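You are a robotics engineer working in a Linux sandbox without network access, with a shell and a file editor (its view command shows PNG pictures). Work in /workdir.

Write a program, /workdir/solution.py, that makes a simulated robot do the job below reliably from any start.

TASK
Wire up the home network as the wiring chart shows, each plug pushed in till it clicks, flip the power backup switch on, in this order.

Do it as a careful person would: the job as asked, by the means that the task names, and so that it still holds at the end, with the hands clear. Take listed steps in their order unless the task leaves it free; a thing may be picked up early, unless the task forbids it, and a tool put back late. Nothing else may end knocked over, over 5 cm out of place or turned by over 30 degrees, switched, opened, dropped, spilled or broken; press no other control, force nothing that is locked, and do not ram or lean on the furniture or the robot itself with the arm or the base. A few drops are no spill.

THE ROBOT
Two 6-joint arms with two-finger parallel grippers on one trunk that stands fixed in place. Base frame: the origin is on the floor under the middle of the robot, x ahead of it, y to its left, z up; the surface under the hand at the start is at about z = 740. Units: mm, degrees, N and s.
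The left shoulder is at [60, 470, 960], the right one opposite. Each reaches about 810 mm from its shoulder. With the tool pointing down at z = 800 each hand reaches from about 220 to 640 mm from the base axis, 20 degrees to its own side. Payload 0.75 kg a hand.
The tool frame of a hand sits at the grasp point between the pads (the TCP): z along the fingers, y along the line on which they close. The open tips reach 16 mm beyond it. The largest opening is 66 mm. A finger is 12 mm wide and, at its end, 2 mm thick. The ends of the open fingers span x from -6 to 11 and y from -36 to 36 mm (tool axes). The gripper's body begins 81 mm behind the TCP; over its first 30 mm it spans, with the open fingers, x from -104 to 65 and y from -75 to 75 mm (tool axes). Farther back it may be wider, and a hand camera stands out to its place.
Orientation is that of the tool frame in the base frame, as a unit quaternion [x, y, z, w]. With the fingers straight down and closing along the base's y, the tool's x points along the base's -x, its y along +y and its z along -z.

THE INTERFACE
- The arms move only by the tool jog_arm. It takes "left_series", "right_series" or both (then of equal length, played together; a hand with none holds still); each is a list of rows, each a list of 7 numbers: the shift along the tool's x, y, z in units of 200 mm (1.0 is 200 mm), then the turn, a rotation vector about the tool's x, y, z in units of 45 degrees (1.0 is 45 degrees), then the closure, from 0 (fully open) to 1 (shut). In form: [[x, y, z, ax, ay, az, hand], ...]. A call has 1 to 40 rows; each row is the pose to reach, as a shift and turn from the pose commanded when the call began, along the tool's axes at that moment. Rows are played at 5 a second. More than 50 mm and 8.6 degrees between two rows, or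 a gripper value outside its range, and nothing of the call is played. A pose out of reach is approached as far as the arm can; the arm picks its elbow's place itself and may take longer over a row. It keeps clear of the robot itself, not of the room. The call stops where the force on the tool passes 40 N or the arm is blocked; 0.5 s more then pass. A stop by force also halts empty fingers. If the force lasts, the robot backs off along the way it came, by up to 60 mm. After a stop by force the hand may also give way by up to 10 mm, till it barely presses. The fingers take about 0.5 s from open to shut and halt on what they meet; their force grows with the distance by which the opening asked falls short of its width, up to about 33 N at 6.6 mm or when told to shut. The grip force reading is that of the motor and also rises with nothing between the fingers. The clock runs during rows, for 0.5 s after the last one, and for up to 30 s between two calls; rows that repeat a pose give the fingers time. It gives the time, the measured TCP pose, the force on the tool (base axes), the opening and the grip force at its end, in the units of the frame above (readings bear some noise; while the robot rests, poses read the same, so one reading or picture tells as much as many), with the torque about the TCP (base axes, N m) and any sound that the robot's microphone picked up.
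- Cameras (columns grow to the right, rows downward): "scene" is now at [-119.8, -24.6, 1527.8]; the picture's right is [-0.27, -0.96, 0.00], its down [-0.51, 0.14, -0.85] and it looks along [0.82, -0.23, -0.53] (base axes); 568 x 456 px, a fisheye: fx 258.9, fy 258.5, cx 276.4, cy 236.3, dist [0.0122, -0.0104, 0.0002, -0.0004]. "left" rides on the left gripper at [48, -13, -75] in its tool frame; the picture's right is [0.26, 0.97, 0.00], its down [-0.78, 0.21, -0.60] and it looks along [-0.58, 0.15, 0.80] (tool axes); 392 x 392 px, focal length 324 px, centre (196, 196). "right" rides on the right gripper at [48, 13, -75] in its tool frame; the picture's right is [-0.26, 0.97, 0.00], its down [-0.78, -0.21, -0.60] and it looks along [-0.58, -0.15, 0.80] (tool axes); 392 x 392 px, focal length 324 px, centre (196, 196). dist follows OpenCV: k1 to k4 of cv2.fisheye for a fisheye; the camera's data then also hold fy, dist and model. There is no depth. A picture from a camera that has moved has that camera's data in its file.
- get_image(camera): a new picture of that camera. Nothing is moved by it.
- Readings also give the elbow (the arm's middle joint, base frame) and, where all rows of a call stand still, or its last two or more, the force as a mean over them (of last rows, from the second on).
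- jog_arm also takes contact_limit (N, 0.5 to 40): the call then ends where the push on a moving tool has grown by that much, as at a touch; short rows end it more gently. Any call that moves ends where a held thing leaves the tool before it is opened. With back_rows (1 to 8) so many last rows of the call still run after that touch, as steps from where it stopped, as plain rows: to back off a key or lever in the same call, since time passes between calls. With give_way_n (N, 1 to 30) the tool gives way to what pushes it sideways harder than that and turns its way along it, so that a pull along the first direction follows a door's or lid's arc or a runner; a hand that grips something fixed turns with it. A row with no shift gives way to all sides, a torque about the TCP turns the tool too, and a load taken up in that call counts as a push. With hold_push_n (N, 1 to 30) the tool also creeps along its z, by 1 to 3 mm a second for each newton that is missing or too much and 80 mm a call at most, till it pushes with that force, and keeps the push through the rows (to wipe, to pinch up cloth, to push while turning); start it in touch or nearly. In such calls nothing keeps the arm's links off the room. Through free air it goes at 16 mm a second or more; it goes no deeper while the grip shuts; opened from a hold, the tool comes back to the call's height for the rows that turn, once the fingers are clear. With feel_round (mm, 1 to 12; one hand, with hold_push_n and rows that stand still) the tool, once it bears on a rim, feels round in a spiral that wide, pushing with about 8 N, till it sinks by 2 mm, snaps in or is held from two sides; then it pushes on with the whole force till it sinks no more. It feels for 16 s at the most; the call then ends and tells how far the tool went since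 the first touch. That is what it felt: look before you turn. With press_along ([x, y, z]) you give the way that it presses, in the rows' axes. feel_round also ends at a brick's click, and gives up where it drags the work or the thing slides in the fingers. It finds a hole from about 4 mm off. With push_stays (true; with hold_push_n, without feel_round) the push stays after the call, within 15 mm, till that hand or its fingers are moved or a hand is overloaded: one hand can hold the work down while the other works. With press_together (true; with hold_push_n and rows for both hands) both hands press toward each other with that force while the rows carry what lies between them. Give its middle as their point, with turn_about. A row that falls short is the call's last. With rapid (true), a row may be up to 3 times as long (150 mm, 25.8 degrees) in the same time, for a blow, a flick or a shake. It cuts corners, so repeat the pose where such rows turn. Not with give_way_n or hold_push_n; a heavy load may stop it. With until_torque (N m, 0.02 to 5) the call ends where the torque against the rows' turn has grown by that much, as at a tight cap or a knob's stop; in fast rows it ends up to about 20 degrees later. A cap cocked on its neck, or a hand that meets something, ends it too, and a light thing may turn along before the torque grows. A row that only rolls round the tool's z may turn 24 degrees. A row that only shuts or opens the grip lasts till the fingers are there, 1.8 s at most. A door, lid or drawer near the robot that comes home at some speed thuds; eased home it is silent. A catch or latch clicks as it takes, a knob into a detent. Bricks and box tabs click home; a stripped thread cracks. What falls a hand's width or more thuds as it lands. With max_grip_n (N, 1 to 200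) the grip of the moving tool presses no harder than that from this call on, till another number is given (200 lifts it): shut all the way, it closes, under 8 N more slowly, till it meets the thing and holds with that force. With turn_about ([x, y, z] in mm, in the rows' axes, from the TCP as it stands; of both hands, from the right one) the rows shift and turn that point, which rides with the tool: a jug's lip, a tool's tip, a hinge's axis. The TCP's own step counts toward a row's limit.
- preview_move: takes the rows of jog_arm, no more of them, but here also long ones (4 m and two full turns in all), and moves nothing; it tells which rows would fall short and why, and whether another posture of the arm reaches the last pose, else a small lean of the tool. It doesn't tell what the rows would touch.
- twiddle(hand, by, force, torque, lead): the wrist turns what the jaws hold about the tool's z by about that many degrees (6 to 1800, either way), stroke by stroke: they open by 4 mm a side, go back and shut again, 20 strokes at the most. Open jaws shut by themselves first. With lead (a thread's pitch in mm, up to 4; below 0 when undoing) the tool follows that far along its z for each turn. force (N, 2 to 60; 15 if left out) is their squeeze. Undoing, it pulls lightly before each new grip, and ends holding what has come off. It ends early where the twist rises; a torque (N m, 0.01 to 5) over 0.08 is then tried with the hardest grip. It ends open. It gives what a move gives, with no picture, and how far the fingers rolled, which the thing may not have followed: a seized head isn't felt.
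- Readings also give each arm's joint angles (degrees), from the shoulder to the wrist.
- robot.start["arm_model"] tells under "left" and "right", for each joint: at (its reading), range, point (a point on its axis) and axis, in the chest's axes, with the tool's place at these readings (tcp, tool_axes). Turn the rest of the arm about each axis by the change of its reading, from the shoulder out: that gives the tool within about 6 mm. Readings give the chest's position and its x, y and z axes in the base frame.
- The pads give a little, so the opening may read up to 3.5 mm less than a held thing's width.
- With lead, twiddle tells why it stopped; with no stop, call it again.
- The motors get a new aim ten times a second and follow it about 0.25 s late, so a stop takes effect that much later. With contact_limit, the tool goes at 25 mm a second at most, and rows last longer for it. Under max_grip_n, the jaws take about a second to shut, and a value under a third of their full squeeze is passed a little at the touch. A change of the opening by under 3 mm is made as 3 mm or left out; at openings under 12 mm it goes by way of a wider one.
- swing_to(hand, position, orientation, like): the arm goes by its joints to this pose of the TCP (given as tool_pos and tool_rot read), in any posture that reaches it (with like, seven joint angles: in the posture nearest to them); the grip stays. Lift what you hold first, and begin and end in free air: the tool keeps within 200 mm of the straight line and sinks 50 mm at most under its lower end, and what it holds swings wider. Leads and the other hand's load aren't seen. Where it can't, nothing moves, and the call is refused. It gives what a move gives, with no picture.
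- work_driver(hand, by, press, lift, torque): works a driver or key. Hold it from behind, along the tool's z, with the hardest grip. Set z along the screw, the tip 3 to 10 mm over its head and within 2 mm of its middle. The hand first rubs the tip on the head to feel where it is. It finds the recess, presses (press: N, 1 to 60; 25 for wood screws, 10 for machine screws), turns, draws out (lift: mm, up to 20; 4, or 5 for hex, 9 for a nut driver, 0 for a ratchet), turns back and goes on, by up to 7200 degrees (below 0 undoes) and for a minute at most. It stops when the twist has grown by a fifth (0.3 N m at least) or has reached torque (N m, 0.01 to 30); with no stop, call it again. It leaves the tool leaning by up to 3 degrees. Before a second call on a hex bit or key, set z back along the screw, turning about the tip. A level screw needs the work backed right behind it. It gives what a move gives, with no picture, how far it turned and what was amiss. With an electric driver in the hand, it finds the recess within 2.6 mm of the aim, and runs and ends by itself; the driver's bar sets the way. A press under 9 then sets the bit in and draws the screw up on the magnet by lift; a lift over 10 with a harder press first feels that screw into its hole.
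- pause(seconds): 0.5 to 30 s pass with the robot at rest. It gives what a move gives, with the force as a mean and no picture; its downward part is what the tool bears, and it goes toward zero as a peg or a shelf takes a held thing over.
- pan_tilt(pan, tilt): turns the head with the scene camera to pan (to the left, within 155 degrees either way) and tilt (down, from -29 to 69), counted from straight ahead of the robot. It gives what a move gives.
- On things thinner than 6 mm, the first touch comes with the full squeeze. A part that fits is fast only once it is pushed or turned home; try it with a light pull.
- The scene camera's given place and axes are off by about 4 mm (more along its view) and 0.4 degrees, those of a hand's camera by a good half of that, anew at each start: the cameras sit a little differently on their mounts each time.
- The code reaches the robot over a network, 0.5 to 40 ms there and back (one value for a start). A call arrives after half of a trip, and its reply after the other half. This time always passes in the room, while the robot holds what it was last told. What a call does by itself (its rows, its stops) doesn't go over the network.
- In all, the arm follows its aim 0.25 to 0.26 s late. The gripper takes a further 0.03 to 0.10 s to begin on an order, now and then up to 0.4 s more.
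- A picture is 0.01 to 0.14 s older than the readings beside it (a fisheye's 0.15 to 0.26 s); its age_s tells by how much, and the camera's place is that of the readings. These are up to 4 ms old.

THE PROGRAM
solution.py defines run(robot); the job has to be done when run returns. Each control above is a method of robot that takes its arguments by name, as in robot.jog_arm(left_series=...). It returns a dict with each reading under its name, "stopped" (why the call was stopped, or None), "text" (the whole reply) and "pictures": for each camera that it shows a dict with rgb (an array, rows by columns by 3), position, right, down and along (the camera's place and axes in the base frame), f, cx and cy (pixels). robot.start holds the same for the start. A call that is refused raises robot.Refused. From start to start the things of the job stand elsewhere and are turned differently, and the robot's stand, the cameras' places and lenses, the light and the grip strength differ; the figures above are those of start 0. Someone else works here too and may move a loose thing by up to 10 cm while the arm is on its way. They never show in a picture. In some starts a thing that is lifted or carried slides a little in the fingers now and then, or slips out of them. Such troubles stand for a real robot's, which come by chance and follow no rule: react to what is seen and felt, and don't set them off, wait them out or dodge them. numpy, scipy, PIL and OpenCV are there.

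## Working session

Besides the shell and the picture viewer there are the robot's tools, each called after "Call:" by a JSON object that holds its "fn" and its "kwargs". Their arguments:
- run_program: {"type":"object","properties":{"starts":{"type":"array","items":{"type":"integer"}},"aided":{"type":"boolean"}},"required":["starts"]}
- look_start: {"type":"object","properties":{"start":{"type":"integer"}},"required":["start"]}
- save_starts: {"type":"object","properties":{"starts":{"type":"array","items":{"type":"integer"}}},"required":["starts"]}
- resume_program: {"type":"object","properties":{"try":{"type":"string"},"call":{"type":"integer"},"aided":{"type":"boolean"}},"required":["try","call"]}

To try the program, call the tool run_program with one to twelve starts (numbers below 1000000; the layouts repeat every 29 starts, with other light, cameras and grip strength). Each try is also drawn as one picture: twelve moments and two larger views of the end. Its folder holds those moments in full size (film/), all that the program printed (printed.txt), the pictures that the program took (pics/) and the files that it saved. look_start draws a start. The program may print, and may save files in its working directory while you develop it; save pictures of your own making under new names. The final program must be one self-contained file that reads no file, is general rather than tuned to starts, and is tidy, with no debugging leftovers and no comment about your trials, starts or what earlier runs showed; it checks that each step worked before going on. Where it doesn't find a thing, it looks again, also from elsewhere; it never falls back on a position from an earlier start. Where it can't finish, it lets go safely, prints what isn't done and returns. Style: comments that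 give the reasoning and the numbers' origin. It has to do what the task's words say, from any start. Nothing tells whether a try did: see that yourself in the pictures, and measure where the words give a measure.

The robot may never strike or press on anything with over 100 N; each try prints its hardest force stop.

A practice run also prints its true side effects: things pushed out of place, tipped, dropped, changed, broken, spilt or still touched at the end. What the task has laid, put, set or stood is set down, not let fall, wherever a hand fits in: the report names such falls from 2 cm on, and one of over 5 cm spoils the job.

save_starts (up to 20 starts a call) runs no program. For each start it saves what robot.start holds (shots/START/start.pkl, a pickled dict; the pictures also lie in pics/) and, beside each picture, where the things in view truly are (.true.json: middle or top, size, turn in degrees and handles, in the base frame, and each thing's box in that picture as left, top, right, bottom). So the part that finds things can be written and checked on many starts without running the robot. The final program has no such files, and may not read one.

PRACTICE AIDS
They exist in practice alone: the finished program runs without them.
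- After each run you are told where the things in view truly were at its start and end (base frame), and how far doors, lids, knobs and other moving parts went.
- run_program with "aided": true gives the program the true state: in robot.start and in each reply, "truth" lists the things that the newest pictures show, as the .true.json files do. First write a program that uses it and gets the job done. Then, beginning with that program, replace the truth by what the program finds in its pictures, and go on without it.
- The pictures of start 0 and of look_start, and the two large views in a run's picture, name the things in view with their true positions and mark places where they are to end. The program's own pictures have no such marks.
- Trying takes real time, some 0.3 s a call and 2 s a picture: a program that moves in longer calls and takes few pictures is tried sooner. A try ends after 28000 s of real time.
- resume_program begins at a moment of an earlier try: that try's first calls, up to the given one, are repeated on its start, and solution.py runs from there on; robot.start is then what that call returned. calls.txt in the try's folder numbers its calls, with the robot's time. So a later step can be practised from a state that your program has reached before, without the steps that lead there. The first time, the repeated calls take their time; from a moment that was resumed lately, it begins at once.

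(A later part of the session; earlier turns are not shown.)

```bash
cd /workdir; cat src/p4_job.py
```

```text
# ------------------------------------------------------------------------------------------------
# Planning grasps
# ------------------------------------------------------------------------------------------------
# At a pitch of 22 the fingers' front edges are upright and stay clear of a device's front; at 42
# the back of the hand is still 15 mm over the cables.  The more pitch, the farther the reach.
PITCHES = (22, 26, 30, 34, 38, 42)
# A way to take a plug.  With no socket it serves only to lay the plug down in a better place.
Grasp = namedtuple('Grasp', 'cost arm tool opening socket')


def home(socket):
    """The pose of a plug that is pushed home: its body touches the device."""
    return pose((-BODY / 2, SOCKET_Y[socket], SOCKET_Z))


def hold(colour, pitch, along=0.0, low=1.2):
    """The tool in the frame of a lying plug, with the fingertips `low` over the table."""
    tips = apply(tool_pose((0, 0, 0), 0, pitch), FINGER[2:4])
    return tool_pose((along - tips[:, 0].mean(), 0,
                      low - shape_of(colour).height / 2 - tips[:, 2].min()), 0, pitch)


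def hand_points(opening):
    """Points on the fingers and on the gripper's body, in tool axes, from the description."""
    fingers = [lattice(np.linspace(-2 - 35 * t, TIP_BACK + 19.5 * t, 3),
                       np.outer([-1, 1], opening / 2 + np.array([0, 2.1 + 40 * t])).ravel(),
                       [TIP_Z - (TIP_Z + 81) * t]) for t in np.linspace(0, 1, 14)]
    return np.vstack(fingers + [lattice(np.linspace(-104, 68, 9), np.linspace(-75, 75, 9), [-78, -111])])


def obstacles(sockets):
    """Boxes (low and high corner) that the hand keeps out of, given the sockets that hold plugs."""
    boxes = [[(0, d.y - d.width / 2, 0), (d.depth, d.y + d.width / 2, BOARD + d.height + 3)]
             for d in DEVICES.values()]
    boxes += [[(4, -438, 0), (115, 338, BOARD)],
              [(85, -90, 0), (115, 90, 135)],           # the router's aerials
              [(135, -999, 0), (999, 999, 400)],        # the chart behind the row
              [(-400, 490, 0), (135, 999, 65)]]         # other people's things to the left
    boxes += [[(-BODY - SLEEVE, SOCKET_Y[s] - 8, 0), (0, SOCKET_Y[s] + 8, SOCKET_Z + 7)] for s in sockets]
    return np.array(boxes, float)


def collides(tool, opening, boxes, margin=2.0):
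    points = apply(tool, hand_points(opening))[:, None]
    return bool(((points > boxes[:, 0] - margin) & (points < boxes[:, 1] + margin)).all(-1).any())


def finger_places(sighting):
    """Where the fingers may come down: cost, place along the plug, height, room left and right."""
    places = []
    for along in (0, -3, 3, -6, 6, -9):
        under = (ALONG >= along - 10) & (ALONG <= along + 7)    # a finger's length at cable height
        room = sighting.room[:, under].min(1)
        cost = abs(along) / 20 + 6 * sighting.covered[under].any() + sighting.covered.any()
        if room.min() >= 4:     # enough for the tip, whose slanted back then pushes a cable away
            places.append((cost + max(0, 9 - room.min()) / 4, along, 1.2, np.clip(room - 2, 2, 8)))
        places.append((cost + 3 - room.min() / 10, along, CABLE + .7, np.array([5, 5])))
    return sorted(places, key=lambda place: place[0])


# ------------------------------------------------------------------------------------------------
# The job
# ------------------------------------------------------------------------------------------------
class Setback(Exception):
    """A step didn't work; the job goes on from a new look."""


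class Job:
    def __init__(self, robot):
        self.robot = robot
        self.arms = []
        self.active = None
        self.seated = {}                # socket: colour
        self.loose = []                 # Sightings
        self.clutter = np.zeros(PLAN.shape[:2], np.float32)
        self.unsearched = []            # places to look at for plugs that are missing
        self.setbacks = Counter()       # by colour
        self.held = None                # colour, and pose in the tool frame

    # ---- getting to know the place

    def prepare(self):
        """Finds the row, then lets each arm learn its errors from pictures of it."""
        self.arms = [Arm(self.robot, hand, pose()) for hand in ('left', 'right')]
        for arm in self.arms:           # out of the scene camera's way
            arm.move(tool_pose((300, 420 * arm.side, TABLE_Z + 310)))
        for pan, tilt in ((0, 48), (-15, 40), (15, 55)):
            self.robot.pan_tilt(pan=pan, tilt=tilt)
            row, score = find_row(self.robot.get_image(camera='scene')['pictures']['scene'])
            if score > .6:
                break
        else:
            raise Setback('the row of devices was not found')
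        self.middle = -row[1, 3]        # the row's y straight ahead of the robot
        for arm in self.arms:
            arm.row = row
            arm.adopt(arm.errors)
        for arm in self.arms:
            self.use(arm)
            self.calibrate(arm)

    def calibrate(self, arm):
        # From high and safe to low and close, with all joints at various angles.
        views = [tool_pose((x, self.middle + y * arm.side, z), yaw * arm.side, pitch)
                 for x, y, z, yaw, pitch in (
                     (-150, 250, 170, 0, 10), (-100, 330, 130, -25, 5), (-110, 300, 70, -20, 30),
                     (-80, 200, 65, 20, 20), (-140, 130, 120, 25, 25), (-90, 60, 110, -20, 25),
                     (-60, 30, 60, 0, 35), (-160, 50, 70, -15, 20))]
        arm.move(views[0])
        pictures = []
        for opening in (30, FULL_OPENING):
            arm.grip(opening)
            pictures.append((arm.picture(), arm.opening))
        arm.measure_mount(pictures)
        for view in views:
            arm.move(view)
            arm.orient(arm.picture(), arm.unhidden())
        if len(arm.fixes) < 5:
            raise Setback(f'the {arm.hand} hand could not make out the row')

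    def use(self, arm):
        """Only one arm works at a time; the other waits high up on its own side."""
        if self.active not in (None, arm):
            self.active.travel(tool_pose((-220, self.middle + 420 * self.active.side, 250)))
        self.active = arm

    # ---- looking

    def observe(self):
        """Takes a picture with the working hand, and learns from the row in it."""
        arm = self.active
        rgb, known = arm.picture(), arm.unhidden()
        for socket, colour in self.seated.items():
            known &= ~silhouette(arm.camera, colour, home(socket), 4)
        own = self.held and silhouette(arm.camera, self.held[0], arm.tool @ self.held[1], 8)
        arm.orient(rgb, known & ~own if self.held else known)
        return View(rgb, arm.camera, known)

    def look(self, point, distance, yaw=0.0, arms=None):
        """Looks down on a point as steeply as a hand can, and notes what lies around it."""
        arms = arms or sorted(self.arms, key=lambda arm: -arm.side * (point[1] - self.middle))
        for pitch, turned, arm in ((p, y, a) for p in range(-20, 41, 10) for a in arms
                                   for y in (yaw, -25 * a.side)):
            tool = tool_pose((0, 0, 0), turned, pitch)
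            # The fingers hide the lower part of the picture, so the point goes above its middle.
            tool = pose(point - apply(tool @ arm.mount, (0, -.1 * distance, distance))) @ tool
            if tool[2, 3] > 75 and arm.reaches(tool) and not collides(
                    tool, FULL_OPENING, obstacles(self.seated), 12):
                break
        else:
            return None
        self.use(arm)
        arm.travel(tool)
        if arm.opening < 50:
            arm.grip(FULL_OPENING)
        view = self.observe()
        seen = view.at(view.table, plan_at(CABLE)) > .9
        self.clutter[seen] = view.at(view.clutter, plan_at(CABLE))[seen]
        found = [plug for colour in CHART for plug in view.loose_plugs(colour)]
        self.loose = found + [old for old in self.loose if not view.shows(old.pose) and not any(
            new.colour == old.colour and np.linalg.norm((new.pose - old.pose)[:2, 3]) < 12 for new in found)]
        return view

    def open_sockets(self, colour):
        return [socket for socket in CHART[colour][1:] if socket not in self.seated]

    def sighted(self, colour):
        return [plug for plug in self.loose if plug.colour == colour]

    def plan_search(self, first=(0, 400), shift=0):
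        """Pictures from 290 mm span 340 mm, so places 150 mm apart show everything twice."""
        self.unsearched = sorted(((-115 - shift, y + shift / 2, 0) for y in range(-380, 400, 150)),
                                 key=lambda place: abs(place[1] - first[1]))

    def search(self):
        while self.unsearched and any(len(self.sighted(c)) != len(self.open_sockets(c)) for c in CHART):
            self.look(np.array(self.unsearched.pop(0)), 290)

    # ---- choosing

    def inserters(self, colour, socket):
        """The arms and pitches with which a plug can be pushed into a socket, best first."""
        ways = [(pitch / 100 + max(0, arm.stretch(home(socket) @ hold(colour, pitch)) - 555) / 25, arm, pitch)
                for arm in self.arms for pitch in PITCHES]
        return sorted((way for way in ways if way[0] < 1.9), key=lambda way: way[0])

    def socket_for(self, plug):
        """With both ends loose the left one gets the left socket, so the lead isn't crossed."""
        sockets = sorted(self.open_sockets(plug.colour), key=SOCKET_Y.get)
        others = [other.pose[1, 3] for other in self.sighted(plug.colour) if other is not plug]
        parting = others[0] if others else np.mean([SOCKET_Y[s] for s in sockets])
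        return sockets[-1] if plug.pose[1, 3] > parting else sockets[0]

    def plan_grasp(self, plug, arms=None):
        """The cheapest grasp of a loose plug, or None."""
        socket, boxes = self.socket_for(plug), obstacles(self.seated)
        ways = [(*way, socket) for way in self.inserters(plug.colour, socket)]
        ways += [(2.2 + abs(pitch - 26) / 100, arm, pitch, None) for arm in self.arms
                 for pitch in (26, 34, 42, 10, 0, -15)]
        lying = pose((*plug.pose[:2, 3], shape_of(plug.colour).height / 2), turn(z=heading(plug.pose)))
        options = [(cost + effort, along, low, room, arm, pitch, aim if low < CABLE else None)
                   for cost, along, low, room in finger_places(plug) for effort, arm, pitch, aim in ways
                   if arm in (arms or self.arms)]
        for cost, along, low, room, arm, pitch, aim in sorted(options, key=lambda option: option[0]):
            tool = lying @ pose((0, (room[0] - room[1]) / 2, 0)) @ hold(plug.colour, pitch, along, low)
            opening = shape_of(plug.colour).width + room.sum()
            if (arm.stretch(tool) < WRIST_REACH and not collides(tool, opening, boxes)
                    and arm.reaches(tool) and arm.reaches(pose((0, 0, 30)) @ tool, WRIST_REACH + 5)):
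                return Grasp(cost, arm, tool, opening, aim)
        return None

    def priority(self, plug, grasp):
        """Low for a plug that is easy to take now, and whose cable won't come down on others."""
        def shadow(y, other):
            """How badly a plug in a socket at y, and its cable, would cover another plug."""
            return np.exp(-((other.pose[1, 3] - y) / 35) ** 2) * (1 + 2 * ramp(other.pose[0, 3], -90, -50))

        harm = sum(shadow(SOCKET_Y[self.socket_for(plug)], other) for other in self.loose if other is not plug)
        danger = sum(shadow(y, plug) for socket, y in SOCKET_Y.items() if socket not in self.seated)
        return (grasp.cost + harm - .3 * danger + 1.5 * self.setbacks[plug.colour]
                + .3 * (grasp.arm is not self.active))

    def choose(self):
        grasps = [(plug, self.plan_grasp(plug)) for plug in self.loose if self.open_sockets(plug.colour)]
        return min(((plug, grasp) for plug, grasp in grasps if grasp),
                   key=lambda pair: self.priority(*pair), default=(None, None))

    # ---- taking and laying down

    def take(self, plug, grasp):
        """Grips a plug that has just been looked at, and lifts it.  Returns the grasp used."""
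        arm, colour, shape = grasp.arm, plug.colour, shape_of(plug.colour)
        self.use(arm)
        arm.grip(max(34, grasp.opening))
        if not arm.travel(pose((0, 0, 25)) @ grasp.tool, 90):
            raise Setback('the way to the plug was blocked')
        view = self.observe()
        lying, agreement = view.fit(colour, plug.pose, (4, 4, .3, .3, 1, 6), view.table)
        if agreement < .65:
            raise Setback('the plug is no longer where it was')
        shift = lying[:3, 3] - plug.pose[:3, 3]
        tool = (pose((*lying[:2, 3], 0), turn(z=heading(lying) - heading(plug.pose)))
                @ pose((*-plug.pose[:2, 3], 0)) @ grasp.tool)
        if grasp.opening < 30:
            arm.grip(grasp.opening)
        # Over the plug's top first, so that the last stretch goes straight down.
        arm.move(pose((0, 0, shape.height + 4)) @ tool)
        for height in (shape.height + 1, shape.height - 1):
            arm.nudge(difference(pose((0, 0, height)) @ tool, arm.tool))
        for height in np.linspace(shape.height - 1, 0, 4)[1:]:
            arm.nudge(difference(pose((0, 0, height)) @ tool, arm.tool) * [.5, .5, 1, .5, .5, .5])
        arm.lag = np.clip(arm.lag, -SLACK, SLACK)
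        arm.grip(0)
        # The pads give by about 1 mm.  A wider grip has caught a cable as well.
        if not -2.5 < arm.opening - shape.width < 1:
            raise Setback(f'the fingers closed to {arm.opening:.1f} mm')
        # The fingers have centred the plug and turned it their way; it still lies on the table.
        flat = pose((*arm.tool[:2, 3], shape.height / 2), turn(z=heading(arm.tool)))
        flat = flat @ pose((apply(inverse(flat), lying[:3, 3])[0], 0, 0))
        self.held = colour, inverse(arm.tool) @ flat
        self.measure_held((2, .5, .3, .3, .7, 1.5))
        if plug.covered.any() or lying[0, 3] > -70:     # out from under whatever is over it
            arm.move(pose(flat[:3, :3] @ (-35, 0, 6)) @ arm.tool, step=8)
        arm.move(pose((0, 0, 45)) @ arm.tool, step=12)
        self.measure_held()

    def measure_held(self, sigma=(1.5, .1, 1.5, .1, 3, .3)):
        """Fits the held plug anew.  Between the pads it can only slide and tip in their plane."""
        arm, (colour, held) = self.active, self.held
        if arm.opening < shape_of(colour).width - 3.5:
            self.held = None
            raise Setback('the plug slipped out of the fingers')
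        view = self.observe()
        plug, agreement = view.fit(colour, arm.tool @ held, sigma, view.known)
        self.held = colour, inverse(arm.tool) @ plug
        return agreement

    def free_spot(self, colour, socket):
        """A clear place where the held plug can be laid, and taken again for its socket."""
        arm, grip = self.active, inverse(self.held[1])
        here = arm.tool[:2, 3]
        mess = cv2.blur(self.clutter, (39, 61)) + 2 * cv2.blur(self.clutter, (23, 41))
        ways = self.inserters(colour, socket)
        ways = [way for way in ways if way[0] < ways[0][0] + .3]
        spots = []
        for x, y in lattice(np.arange(-230, -85, 10), np.arange(-400, 400, 6), [0])[:, :2].astype(int):
            cost = (20 * mess[x - PLAN[0, 0, 0], y - PLAN[0, 0, 1]] + abs(x + 140) / 200
                    + (abs(y - here[1]) + abs(y - SOCKET_Y[socket])) / 300)
            spots.append((cost, pose((x, y, shape_of(colour).height / 2))))
        for _, spot in sorted(spots, key=lambda pair: pair[0]):
            if (any(other.stretch(spot @ hold(colour, pitch)) < WRIST_REACH - 8 for _, other, pitch in ways)
                    and arm.reaches(spot @ grip)):
                return spot
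        return pose((-170, self.middle + 30 * arm.side, shape_of(colour).height / 2))

    def lay_down(self, spot):
        arm, (colour, held) = self.active, self.held
        tool = spot @ inverse(held)
        lowest = apply(tool, FINGER[2:4])[:, 2].min()
        tool = pose((0, 0, max(0, .8 - lowest))) @ tool
        arm.travel(pose((0, 0, 20)) @ tool, 80)
        arm.move(pose((0, 0, 5)) @ tool, step=6)
        arm.move(tool, step=3)
        self.let_go()
        self.loose.append(Sighting(colour, spot, np.full((2, len(ALONG)), 14), ALONG > 99))

    def let_go(self):
        arm = self.active
        arm.grip(min(FULL_OPENING, arm.opening + 12))
        self.held = None
        arm.move(pose((-8, 0, 45)) @ arm.tool, step=12)

    # ---- plugging in

    def push(self, socket, offset, tilt):
        """One try at the socket with the tip set off by (y, z).  Returns how it ended, and where."""
        arm, (colour, held) = self.active, self.held
        nose = shape_of(colour).nose
        tip = held @ pose((BODY / 2 + nose, 0, 0))
        mouth = pose((0, SOCKET_Y[socket], SOCKET_Z))
        goal = pose(mouth[:3, 3] + (0, *offset), turn(y=tilt))
        # Once all joints have taken up their slack in a run-up, small steps stay within 0.5 mm.
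        for _ in range(3):
            slack = []
            for _ in range(16):
                off = difference(arm.tool @ tip, goal)
                if off[0] > -2.2:
                    break
                if not arm.nudge(np.r_[3.5 if off[0] < -8 else 1.5, -.4 * off[1:]]):
                    return 'blocked', off[1:3] + offset
                slack.append(arm.lag)
            if np.hypot(*off[1:3]) < 1.1 and len(slack) > 2:
                break
            arm.lag = np.clip(arm.lag, -SLACK, SLACK)
            arm.move(pose((-18, 0, 0)) @ goal @ inverse(tip))
        else:
            return 'blocked', off[1:3] + offset
        slack, force, landed = np.mean(slack[-3:], 0), 0.0, None
        for _ in range(40):
            before = (arm.tool @ tip)[:3, 3]
            # Outside, the tip is steered to the goal; inside, the socket guides it.
            aside = (goal[:3, 3] - before) * [0, .5, .5] * (before[0] < 1.2)
            going = arm.press(pose(before + aside + (1.2, 0, 0), goal[:3, :3]) @ inverse(tip),
                              slack, (force, 0, 0), before)
            now = (arm.tool @ tip)[:3, 3] - mouth[:3, 3]
            if landed is None and now[0] > -.3:
                landed = now[1:]
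            if 'snap' in str(arm.reply.get('heard')) and now[0] > nose - 5:
                if going:               # a last push, to be sure that it is all the way in
                    arm.press(pose((.6, 0, 0)) @ arm.tool, slack, (min(force, 12), 0, 0), before)
                ending = 'home'
                break
            # On a device's front the tip gives by under 1 mm.  With 11 N it is 4 mm into a
            # socket; these take up to 19 N, and with the joints' friction 40 N stop the arm.
            ending = 'missed' if now[0] < 2.4 else 'stuck'
            if not going or force > (11 if ending == 'missed' else 22):
                break
            # The arm's spring is about 2.6 N per mm: what the step fell short is asked as force.
            force = max(0, force + 2.6 * (1.2 - (now[0] - before[0])))
        arm.aim(arm.angles)
        return ending, now[1:] if landed is None else landed

    def plug_in(self, socket):
        """Pushes the held plug home.  After a miss the likeliest place left is tried next."""
        arm, colour = self.active, self.held[0]
        before = shape_of(colour).nose + 24
        places = lattice(np.arange(-5, 5.1, .25), np.arange(-6, 6.1, .25), [0])[:, :2]
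        belief = (1 + (places ** 2 / [1.0, 1.7]).sum(1) / 3) ** -2.5

        def catches(landed):            # a socket's funnel takes a tip that is 1.5 mm off
            return ramp(np.abs(places - landed).max(1), 2.0, 1.0)

        arm.travel(pose((-before - 18, 0, 0)) @ home(socket) @ inverse(self.held[1]), 90)
        for attempt in range(8):
            offset = max(places[::7], key=lambda place: belief @ catches(place)) if attempt else np.zeros(2)
            if self.measure_held() < .6:
                raise Setback('the plug has shifted in the fingers')
            tool = pose((-before, *offset)) @ home(socket) @ inverse(self.held[1])
            if not arm.reaches(pose((before, 0, 0)) @ tool, 600) or collides(
                    pose((before, 0, 0)) @ tool, arm.opening, obstacles([]), -1):
                raise Setback('the plug has tipped in the fingers')
            arm.move(tool)
            ending, landed = self.push(socket, offset, 0)
            if ending == 'home':
                self.seated[socket] = colour
                self.let_go()
                return
            if ending == 'missed':
                belief = belief * (1 - .9 * catches(landed))
            arm.move(pose((-8, 0, 0)) @ arm.tool, step=2)
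            arm.move(pose((-before - 16 - (arm.tool @ self.held[1])[0, 3] - BODY / 2, 0, 0)) @ arm.tool, step=6)
        raise Setback('the plug would not go in')

    def wire(self):
        self.plan_search()
        looked_at, idle = None, 0
        for _ in range(120):
            self.search()
            if len(self.seated) == 2 * len(CHART) or idle > 3:
                return
            plug, grasp = self.choose()
            if plug is None:
                idle += 1
                self.plan_search(shift=(0, 110, -40, 60)[idle % 4])
                continue
            # Things move, so a plug is taken only straight after a close look at it.
            if looked_at is None or np.linalg.norm(plug.pose[:2, 3] - looked_at) > 10:
                looked_at = plug.pose[:2, 3]
                if not self.look(plug.pose[:3, 3], 190, heading(plug.pose), [grasp.arm]):
                    self.loose = [other for other in self.loose if other is not plug]
                if not self.unsearched and len(self.sighted(plug.colour)) != len(self.open_sockets(plug.colour)):
                    self.plan_search(looked_at)
                continue
            looked_at, socket = None, self.socket_for(plug)
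            try:
                self.loose = [other for other in self.loose if other.colour != plug.colour]
                self.take(plug, grasp)
                if grasp.socket:
                    self.plug_in(socket)
                else:
                    self.setbacks[plug.colour] += .3
            except Setback as setback:
                print(f'{plug.colour}: {setback}')
                self.setbacks[plug.colour] += 1
            if self.held:
                self.lay_down(self.free_spot(plug.colour, socket))
            elif self.active.tool[2, 3] < 50:
                self.let_go()
            self.plan_search(plug.pose[:2, 3])
```

```bash
cd /workdir; cat src/p3_plugs.py; cat dev.py j1.py
```

```text
# ------------------------------------------------------------------------------------------------
# Seeing plugs and leads
# ------------------------------------------------------------------------------------------------
# A plug is a rounded box with a metal nose in front and a tapered sleeve behind.  Its frame sits in
# the middle of the box, with x toward the nose.  Sizes come from silhouettes in close pictures.
Shape = namedtuple('Shape', 'width height rounding nose')
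SHAPES = {'net': Shape(14, 13, 1.5, 13), 'usb': Shape(16, 10.4, 1.5, 9),
          'dc': Shape(11.4, 11.4, 2.7, 10), 'jack': Shape(10, 10, 2.6, 14)}
BODY, SLEEVE, CABLE = 28.0, 10.0, 4.5
# Each colour relative to the wood, in the plane of log(red / green) and log(blue / green): the
# sector that it falls in (degrees) and how far out it lies.  Shade moves a pixel little in there.
TINTS = {'yellow': (-120, -68, .75), 'orange': (-68, 25, .58), 'purple': (35, 98, .93),
         'blue': (98, 160, 1.15), 'green': (160, 240, .92)}
GREY = np.float32([-.17, .34])  # where black plastic and bare metal lie in that plane
PLAN = np.stack(np.mgrid[-330:10, -460:490], -1)        # the table before the row, mm by mm
ALONG = np.arange(-22, 27, 2)   # stations along a plug at which its surroundings are noted

# A loose plug: the free room to its left and right, and whether a cable lies over it, by station.
Sighting = namedtuple('Sighting', 'colour pose room covered')


def shape_of(colour):
    return SHAPES[CHART[colour][0]]


def ramp(value, low, high):
    return np.clip((value - low) / (high - low), 0, 1)


def lattice(xs, ys, zs):
    return np.stack(np.meshgrid(xs, ys, zs, indexing='ij'), -1).reshape(-1, 3).astype(float)


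def plan_at(height):
    return np.dstack([PLAN, np.full(PLAN.shape[:2], height)])


@cache
def solids(colour):
    """Point clouds whose convex hulls are a plug's body, sleeve and nose."""
    shape = shape_of(colour)
    ball = lattice(*[[-1, -.45, -.01, .01, .45, 1]] * 3)
    ball = ball[np.abs(ball).max(1) == 1]
    core = np.array([BODY, shape.width, shape.height]) / 2 - shape.rounding
    body = np.sign(ball) * core + shape.rounding * ball / np.linalg.norm(ball, axis=1)[:, None]
    around = np.linspace(0, 2 * np.pi, 24, endpoint=False)
    sleeve = [np.c_[x + 0 * around, radius * np.cos(around), radius * np.sin(around)]
              for x, radius in ((-BODY / 2, 4.2), (-BODY / 2 - SLEEVE, 2.8))]
    y, z = np.divide(HOLES[CHART[colour][0]], 2)
    return body, np.vstack(sleeve), lattice([BODY / 2, BODY / 2 + shape.nose], [-y, y], [-z, z])


def silhouette(camera, colour, plug, margin):
    """The pixels that a plug covers, and those within a margin of them."""
    mask = np.zeros((PIXELS, PIXELS), np.uint8)
    for part in solids(colour):
        points = apply(plug, part)
        if apply(inverse(camera), points)[:, 2].min() > 10:
            fill(mask, cv2.convexHull(project(camera, points).astype(np.float32))[:, 0])
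    return cv2.dilate(mask, np.ones((2 * margin + 1,) * 2)) > 0


def outside_by(pixels, cloud):
    """How far pixels lie outside the convex hull of a cloud of pixels (inside: below zero)."""
    hull = cloud[cv2.convexHull(cloud.astype(np.float32), returnPoints=False)[:, 0]]
    edge = np.roll(hull, -1, 0) - hull
    normal = edge[:, ::-1] * [1, -1] / (np.linalg.norm(edge, axis=1)[:, None] + 1e-9)
    return (pixels @ normal.T - (cloud @ normal.T).max(0)).max(1)


class View:
    """A hand picture with its camera's pose, sorted into the leads' colours.

    Only the known pixels count: those not hidden by the fingers or by plugs in their sockets.
    """

    def __init__(self, rgb, camera, known):
        self.camera, self.known = camera, known
        way = PIXEL_RAYS @ camera[:3, :3].T
        spot = camera[:3, 3] + way * (camera[2, 3] / np.maximum(-way[..., 2:], 1e-3))
        # The wood reaches from the robot's own plate to the board and to the next bench.
        self.table = known & (spot[..., 0] > -330) & (spot[..., 0] < 2) & (spot[..., 1] > -455)
        smooth = cv2.GaussianBlur(rgb.astype(np.float32), (0, 0), .7) + 8     # 8 tames dark noise
        wood = np.median(smooth[self.table if self.table.sum() > 2000 else known], 0)
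        light = np.log(smooth / wood)
        tint = light[..., ::2] - light[..., 1:2]
        hue = (np.degrees(np.arctan2(tint[..., 1], tint[..., 0])) + 120) % 360 - 120
        depth = np.hypot(tint[..., 0], tint[..., 1])
        self.share = {colour: ramp(depth / full, .1, .9) * ramp(hue, low - 6, low + 6)
                      * ramp(hue, high + 6, high - 6) for colour, (low, high, full) in TINTS.items()}
        coloured = np.max(list(self.share.values()), 0)
        # Black plastic may be glossy and shaded wood dark, so black is told by its lack of the
        # wood's warmth.  The wood's own is found by closing over anything narrower than 24 mm.
        warmth = np.exp(light[..., ::2] - GREY) @ np.float32([1, -1])
        size = int(np.clip(24 * FOCAL / camera[2, 3], 15, 91)) | 1
        around = cv2.morphologyEx(cv2.blur(warmth * (known & (coloured < .3)), (3, 3)),
                                  cv2.MORPH_CLOSE, np.ones((size, size)))
        self.share['black'] = (ramp(warmth / np.maximum(around, .05), .85, -.05)
                               * ramp(cv2.dilate(coloured, None), .8, .55))
        self.clutter = (coloured > .5) | (self.share['black'] > .75)

    def foreign(self, colour):
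        """Pixels of other leads, which may lie over a plug of this colour."""
        others = np.max([self.share[name] for name in TINTS if name != colour], 0)
        return cv2.dilate((others > .6).astype(np.uint8), np.ones((5, 5))) > 0

    def at(self, image, points):
        """An image of this view, read where a 2-D array of points in the row frame appears."""
        return sample(image.astype(np.float32), project(self.camera, points))

    def shows(self, plug):
        """Whether a plug lying there would be in full view, and from steep enough above."""
        way = plug[:3, 3] - self.camera[:3, 3]
        extent = apply(plug, lattice(np.arange(-28, 23, 4), [-9, 0, 9], [0]))
        return self.at(self.known, extent[None]).mean() > .9 and np.hypot(*way[:2]) < -1.7 * way[2]

    def fit(self, colour, plug, sigma, known, reach=3.0):
        """Fits a plug's silhouette, from a pose up to `reach` mm off and held near it by sigma.

        Returns the pose and how well it agrees with the picture (0 to 1).
        """
        share, (body, sleeve, nose) = self.share[colour], solids(colour)
        known = known & ~self.foreign(colour)
        scale = FOCAL / np.linalg.norm(plug[:3, 3] - self.camera[:3, 3])       # pixels per mm

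        def outside(pixels, T, *parts):
            return np.min([outside_by(pixels, project(self.camera, apply(T, part)))
                           for part in parts], 0)

        def near_body(pixels, T, margin):
            """Leaves out the far end of the sleeve, where the cable goes on."""
            near = outside(pixels, T, np.vstack([body, (-BODY / 2 - 4, 0, 0)])) < margin * scale
            if colour == 'black':       # the metal nose may look black as well
                near &= outside(pixels, T, nose + [3, 0, 0]) > .5 * scale
            return near

        edges = []
        for s, k, order in ((share, known, 1), (share.T, known.T, -1)):
            row, column = np.nonzero(((s[:, 1:] > .5) != (s[:, :-1] > .5)) & k[:, 1:] & k[:, :-1])
            a, b = s[row, column], s[row, column + 1]
            edges.append(np.c_[column + (.5 - a) / (b - a), row][:, ::order])
        edges = np.vstack(edges)
        step = np.zeros(6)
        for margin, scales in ((reach + 4, np.array([1, .7, .5, .35]) * reach * scale),
                               (4, (1.5, 1, .7, .7))):
            near = edges[near_body(edges, plug @ moved(pose(), step), margin)]
            # Neighbouring edge points share their errors: all together count as some 30.
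            step = robust_fit(lambda x: outside(near, plug @ moved(pose(), x), body, sleeve), step,
                              np.zeros(6), np.multiply(sigma, np.sqrt(30 / (len(near) + 1))), scales)
        plug = plug @ moved(pose(), step)
        pixels = np.argwhere(known[::2, ::2])[:, ::-1] * 2
        pixels = pixels[np.abs(pixels - project(self.camera, plug[:3, 3])).max(1) < 30 * scale]
        pixels = pixels[near_body(pixels, plug, 3)]
        model, seen = outside(pixels, plug, body, sleeve) < 0, share[pixels[:, 1], pixels[:, 0]] > .5
        # At least 160 square mm of it have to show; a pixel here stands for four.
        return plug, (model & seen).sum() / max((model | seen).sum(), 40 * scale ** 2)

    def loose_plugs(self, colour):
        """The plugs of a colour that lie on the table."""
        shape = shape_of(colour)
        signs = (2 * ramp(self.share[colour], .35, .6) - 1) * (self.table & ~self.foreign(colour))
        plan = self.at(signs, plan_at(shape.height / 2))
        # Only a plug is 7 mm wide; there its pattern is tried in all directions: the colour on
        # the body and behind it, none of it beside the body and ahead of it.
        spots = np.argwhere(cv2.blur(plan, (7, 7))[::2, ::2] > .7)[:2000] * 2
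        if not len(spots):
            return []
        w = shape.width / 2
        zones = [(np.arange(-12, 13, 2), np.linspace(1.5 - w, w - 1.5, 4), .4),
                 (np.arange(-32, -15, 2), [-1, 1], .15), (np.arange(20, 33, 2), [-3, 0, 3], -.25),
                 (np.arange(-22, 12, 4), [-w - 4, w + 4], -.2)]
        pattern = np.vstack([lattice(xs, ys, [weight / len(xs) / len(ys)]) for xs, ys, weight in zones])
        yaws = np.arange(-180, 180, 10)
        scores = np.array([sample(plan, (spots[:, None] + pattern[:, :2] @ turn(z=yaw)[:2, :2].T)
                                  [..., ::-1]) @ pattern[:, 2] for yaw in yaws])
        fits, found = [], []
        while scores.max() > .5 and len(fits) < 12:
            k, n = np.unravel_index(scores.argmax(), scores.shape)
            guess = pose((*PLAN[tuple(spots[n])], shape.height / 2), turn(z=yaws[k]))
            plug, agreement = self.fit(colour, guess, (5, 5, .3, .3, 1, 10), self.table)
            fits.append((agreement + scores[k, n] / 2, agreement, plug))
            scores[np.ix_(np.cos(np.radians(yaws - yaws[k])) > 0,
                          np.linalg.norm(spots - spots[n], axis=1) < 12)] = 0
        spine = lattice(np.arange(-14, 15, 2), [0], [0])
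        for _, agreement, plug in sorted(fits, key=lambda fit: -fit[0]):
            if agreement > .7 and all(np.linalg.norm(apply(inverse(other) @ plug, spine) / [17, 7, 99],
                                                     axis=1).min() > 1 for other in found):
                found.append(plug)
        return [self.sighting(colour, plug) for plug in found if self.shows(plug)]

    def sighting(self, colour, plug):
        shape = shape_of(colour)
        others = self.clutter & self.table & ~silhouette(self.camera, colour, plug, 2)
        flat = pose((*plug[:2, 3], 0), turn(z=heading(plug)))
        away = np.arange(15)
        room = []
        for side in (1, -1):
            flank = apply(flat, lattice(ALONG, side * (shape.width / 2 + away), [CABLE / 2]))
            taken = self.at(others, flank.reshape(len(ALONG), -1, 3)) > .5
            taken = taken[:, 1:] & taken[:, :-1]        # anything thinner is a rim of shadow
            room.append(np.where(taken.any(1), taken.argmax(1), away[-1]))
        top = apply(plug, lattice(ALONG, [-3, 0, 3], [shape.height / 2 + 1]))
        over = self.foreign(colour) | (self.share['black'] > .75) & (colour != 'black')
        covered = self.at(over, top.reshape(len(ALONG), -1, 3)).max(1) > .5
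        covered[ALONG > BODY / 2 - 4] &= self.at(
            self.foreign(colour), top.reshape(len(ALONG), -1, 3)).max(1)[ALONG > BODY / 2 - 4] > .5
        return Sighting(colour, plug, np.array(room), covered)

import pickle, time, traceback
np.set_printoptions(precision=2,suppress=True,linewidth=170)
class Spy:
    def __init__(s,robot): s._r=robot; s.start=robot.start; s.Refused=robot.Refused; s.log=[('start',{},robot.start)]; s.notes=[]
    def __getattr__(s,n):
        f=getattr(s._r,n)
        def g(**k):
            r=f(**k); s.log.append((n,k,r)); return r
        return g
    def dump(s): pickle.dump(s.log,open('log.pkl','wb')); pickle.dump(s.notes,open('notes.pkl','wb'))
def wrap(fn):
    def run(robot):
        spy=Spy(robot)
        try: fn(spy)
        except Exception: print(traceback.format_exc()[-900:])
        finally: spy.dump()
    return run
import os
START=int(os.getcwd().split('start')[-1]) if 'start' in os.getcwd() else 0
YOFFS={2:-100,3:-50,11:100,12:50,14:-100,17:-50,19:100}
ORIGIN=np.array([548,85+YOFFS.get(START%29,0),740.])
def tpose(t):
    c=t['name'].split()[0]
    return pose(t['centre']-ORIGIN,turn(z=t['yaw']+90)@turn(y=90-t['tilt']))@pose((-(shape_of(c).nose-10)/2,0,0))
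class Dev(Job):
    def say(s,*a): print(f"[{len(s.robot.log)-1}]",*a,file=s.out,flush=True)
    def true(s,colour,near):
        for n,k,r in s.robot.log[::-1]:
            if n=='get_image':
                T=[tpose(t) for t in r.get('truth',[]) if t['name'].startswith(colour) and t['name'].endswith('plug')]
                T=[t for t in T if np.linalg.norm((t-near)[:3,3])<25]
                return min(T,key=lambda t:np.linalg.norm((t-near)[:3,3])) if T else None
    def observe(s):
        v=Job.observe(s);a=s.active;r=s.robot.log[-1][2]
        s.robot.notes.append(dict(call=len(s.robot.log)-1,tag=sys._getframe(1).f_code.co_name,hand=a.hand,rgb=r['pictures'][a.hand]['rgb'],camera=a.camera,tool=a.tool,mount=a.mount,free=v.known,opening=a.opening,truth=r.get('truth'),origin=ORIGIN,held=s.held,seated=dict(s.seated)))
        return v
    def take(s,plug,g):
        s.say('TAKE',plug.colour,plug.pose[:2,3].round(),f'yaw {heading(plug.pose):.0f} cost {g.cost:.1f} {g.arm.hand} pitch {np.degrees(np.arccos(-g.tool[2,2])):.0f} open {g.opening:.0f} z {g.tool[2,3]:.0f}',g.socket,'room',plug.room.min(1),'cov',plug.covered.sum())
        try: return Job.take(s,plug,g)
        except Setback as e: s.say('  SETBACK',e);raise
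    def measure_held(s,*a):
        h0=s.held[1];r=Job.measure_held(s,*a);P=s.active.tool@s.held[1];T=s.true(s.held[0],P)
        s.say(f'  held {r:.2f} w{s.active.opening:.1f} d',difference(inverse(h0)@s.held[1],pose())[[0,1,2,4,5]].round(1),'err',None if T is None else difference(inverse(T)@P,pose())[[0,1,2,4,5]].round(1))
        return r
    def plug_in(s,k):
        try: return Job.plug_in(s,k)
        except Setback as e: s.say('  SETBACK',e);raise
    def push(s,*a):
        r=Job.push(s,*a);s.say('  push',a[1:],r[0],r[1].round(1),f"x {(s.active.tool@s.held[1])[0,3]+14:.1f}");return r
    def lay_down(s,spot):
        s.say('  lay',spot[:2,3]);return Job.lay_down(s,spot)
import sys
def main(robot):
    j=Dev(robot);j.out=open('trace.txt','w');j.prepare();j.wire();print('seated',len(j.seated),dict(j.setbacks))
run=wrap(main)
```

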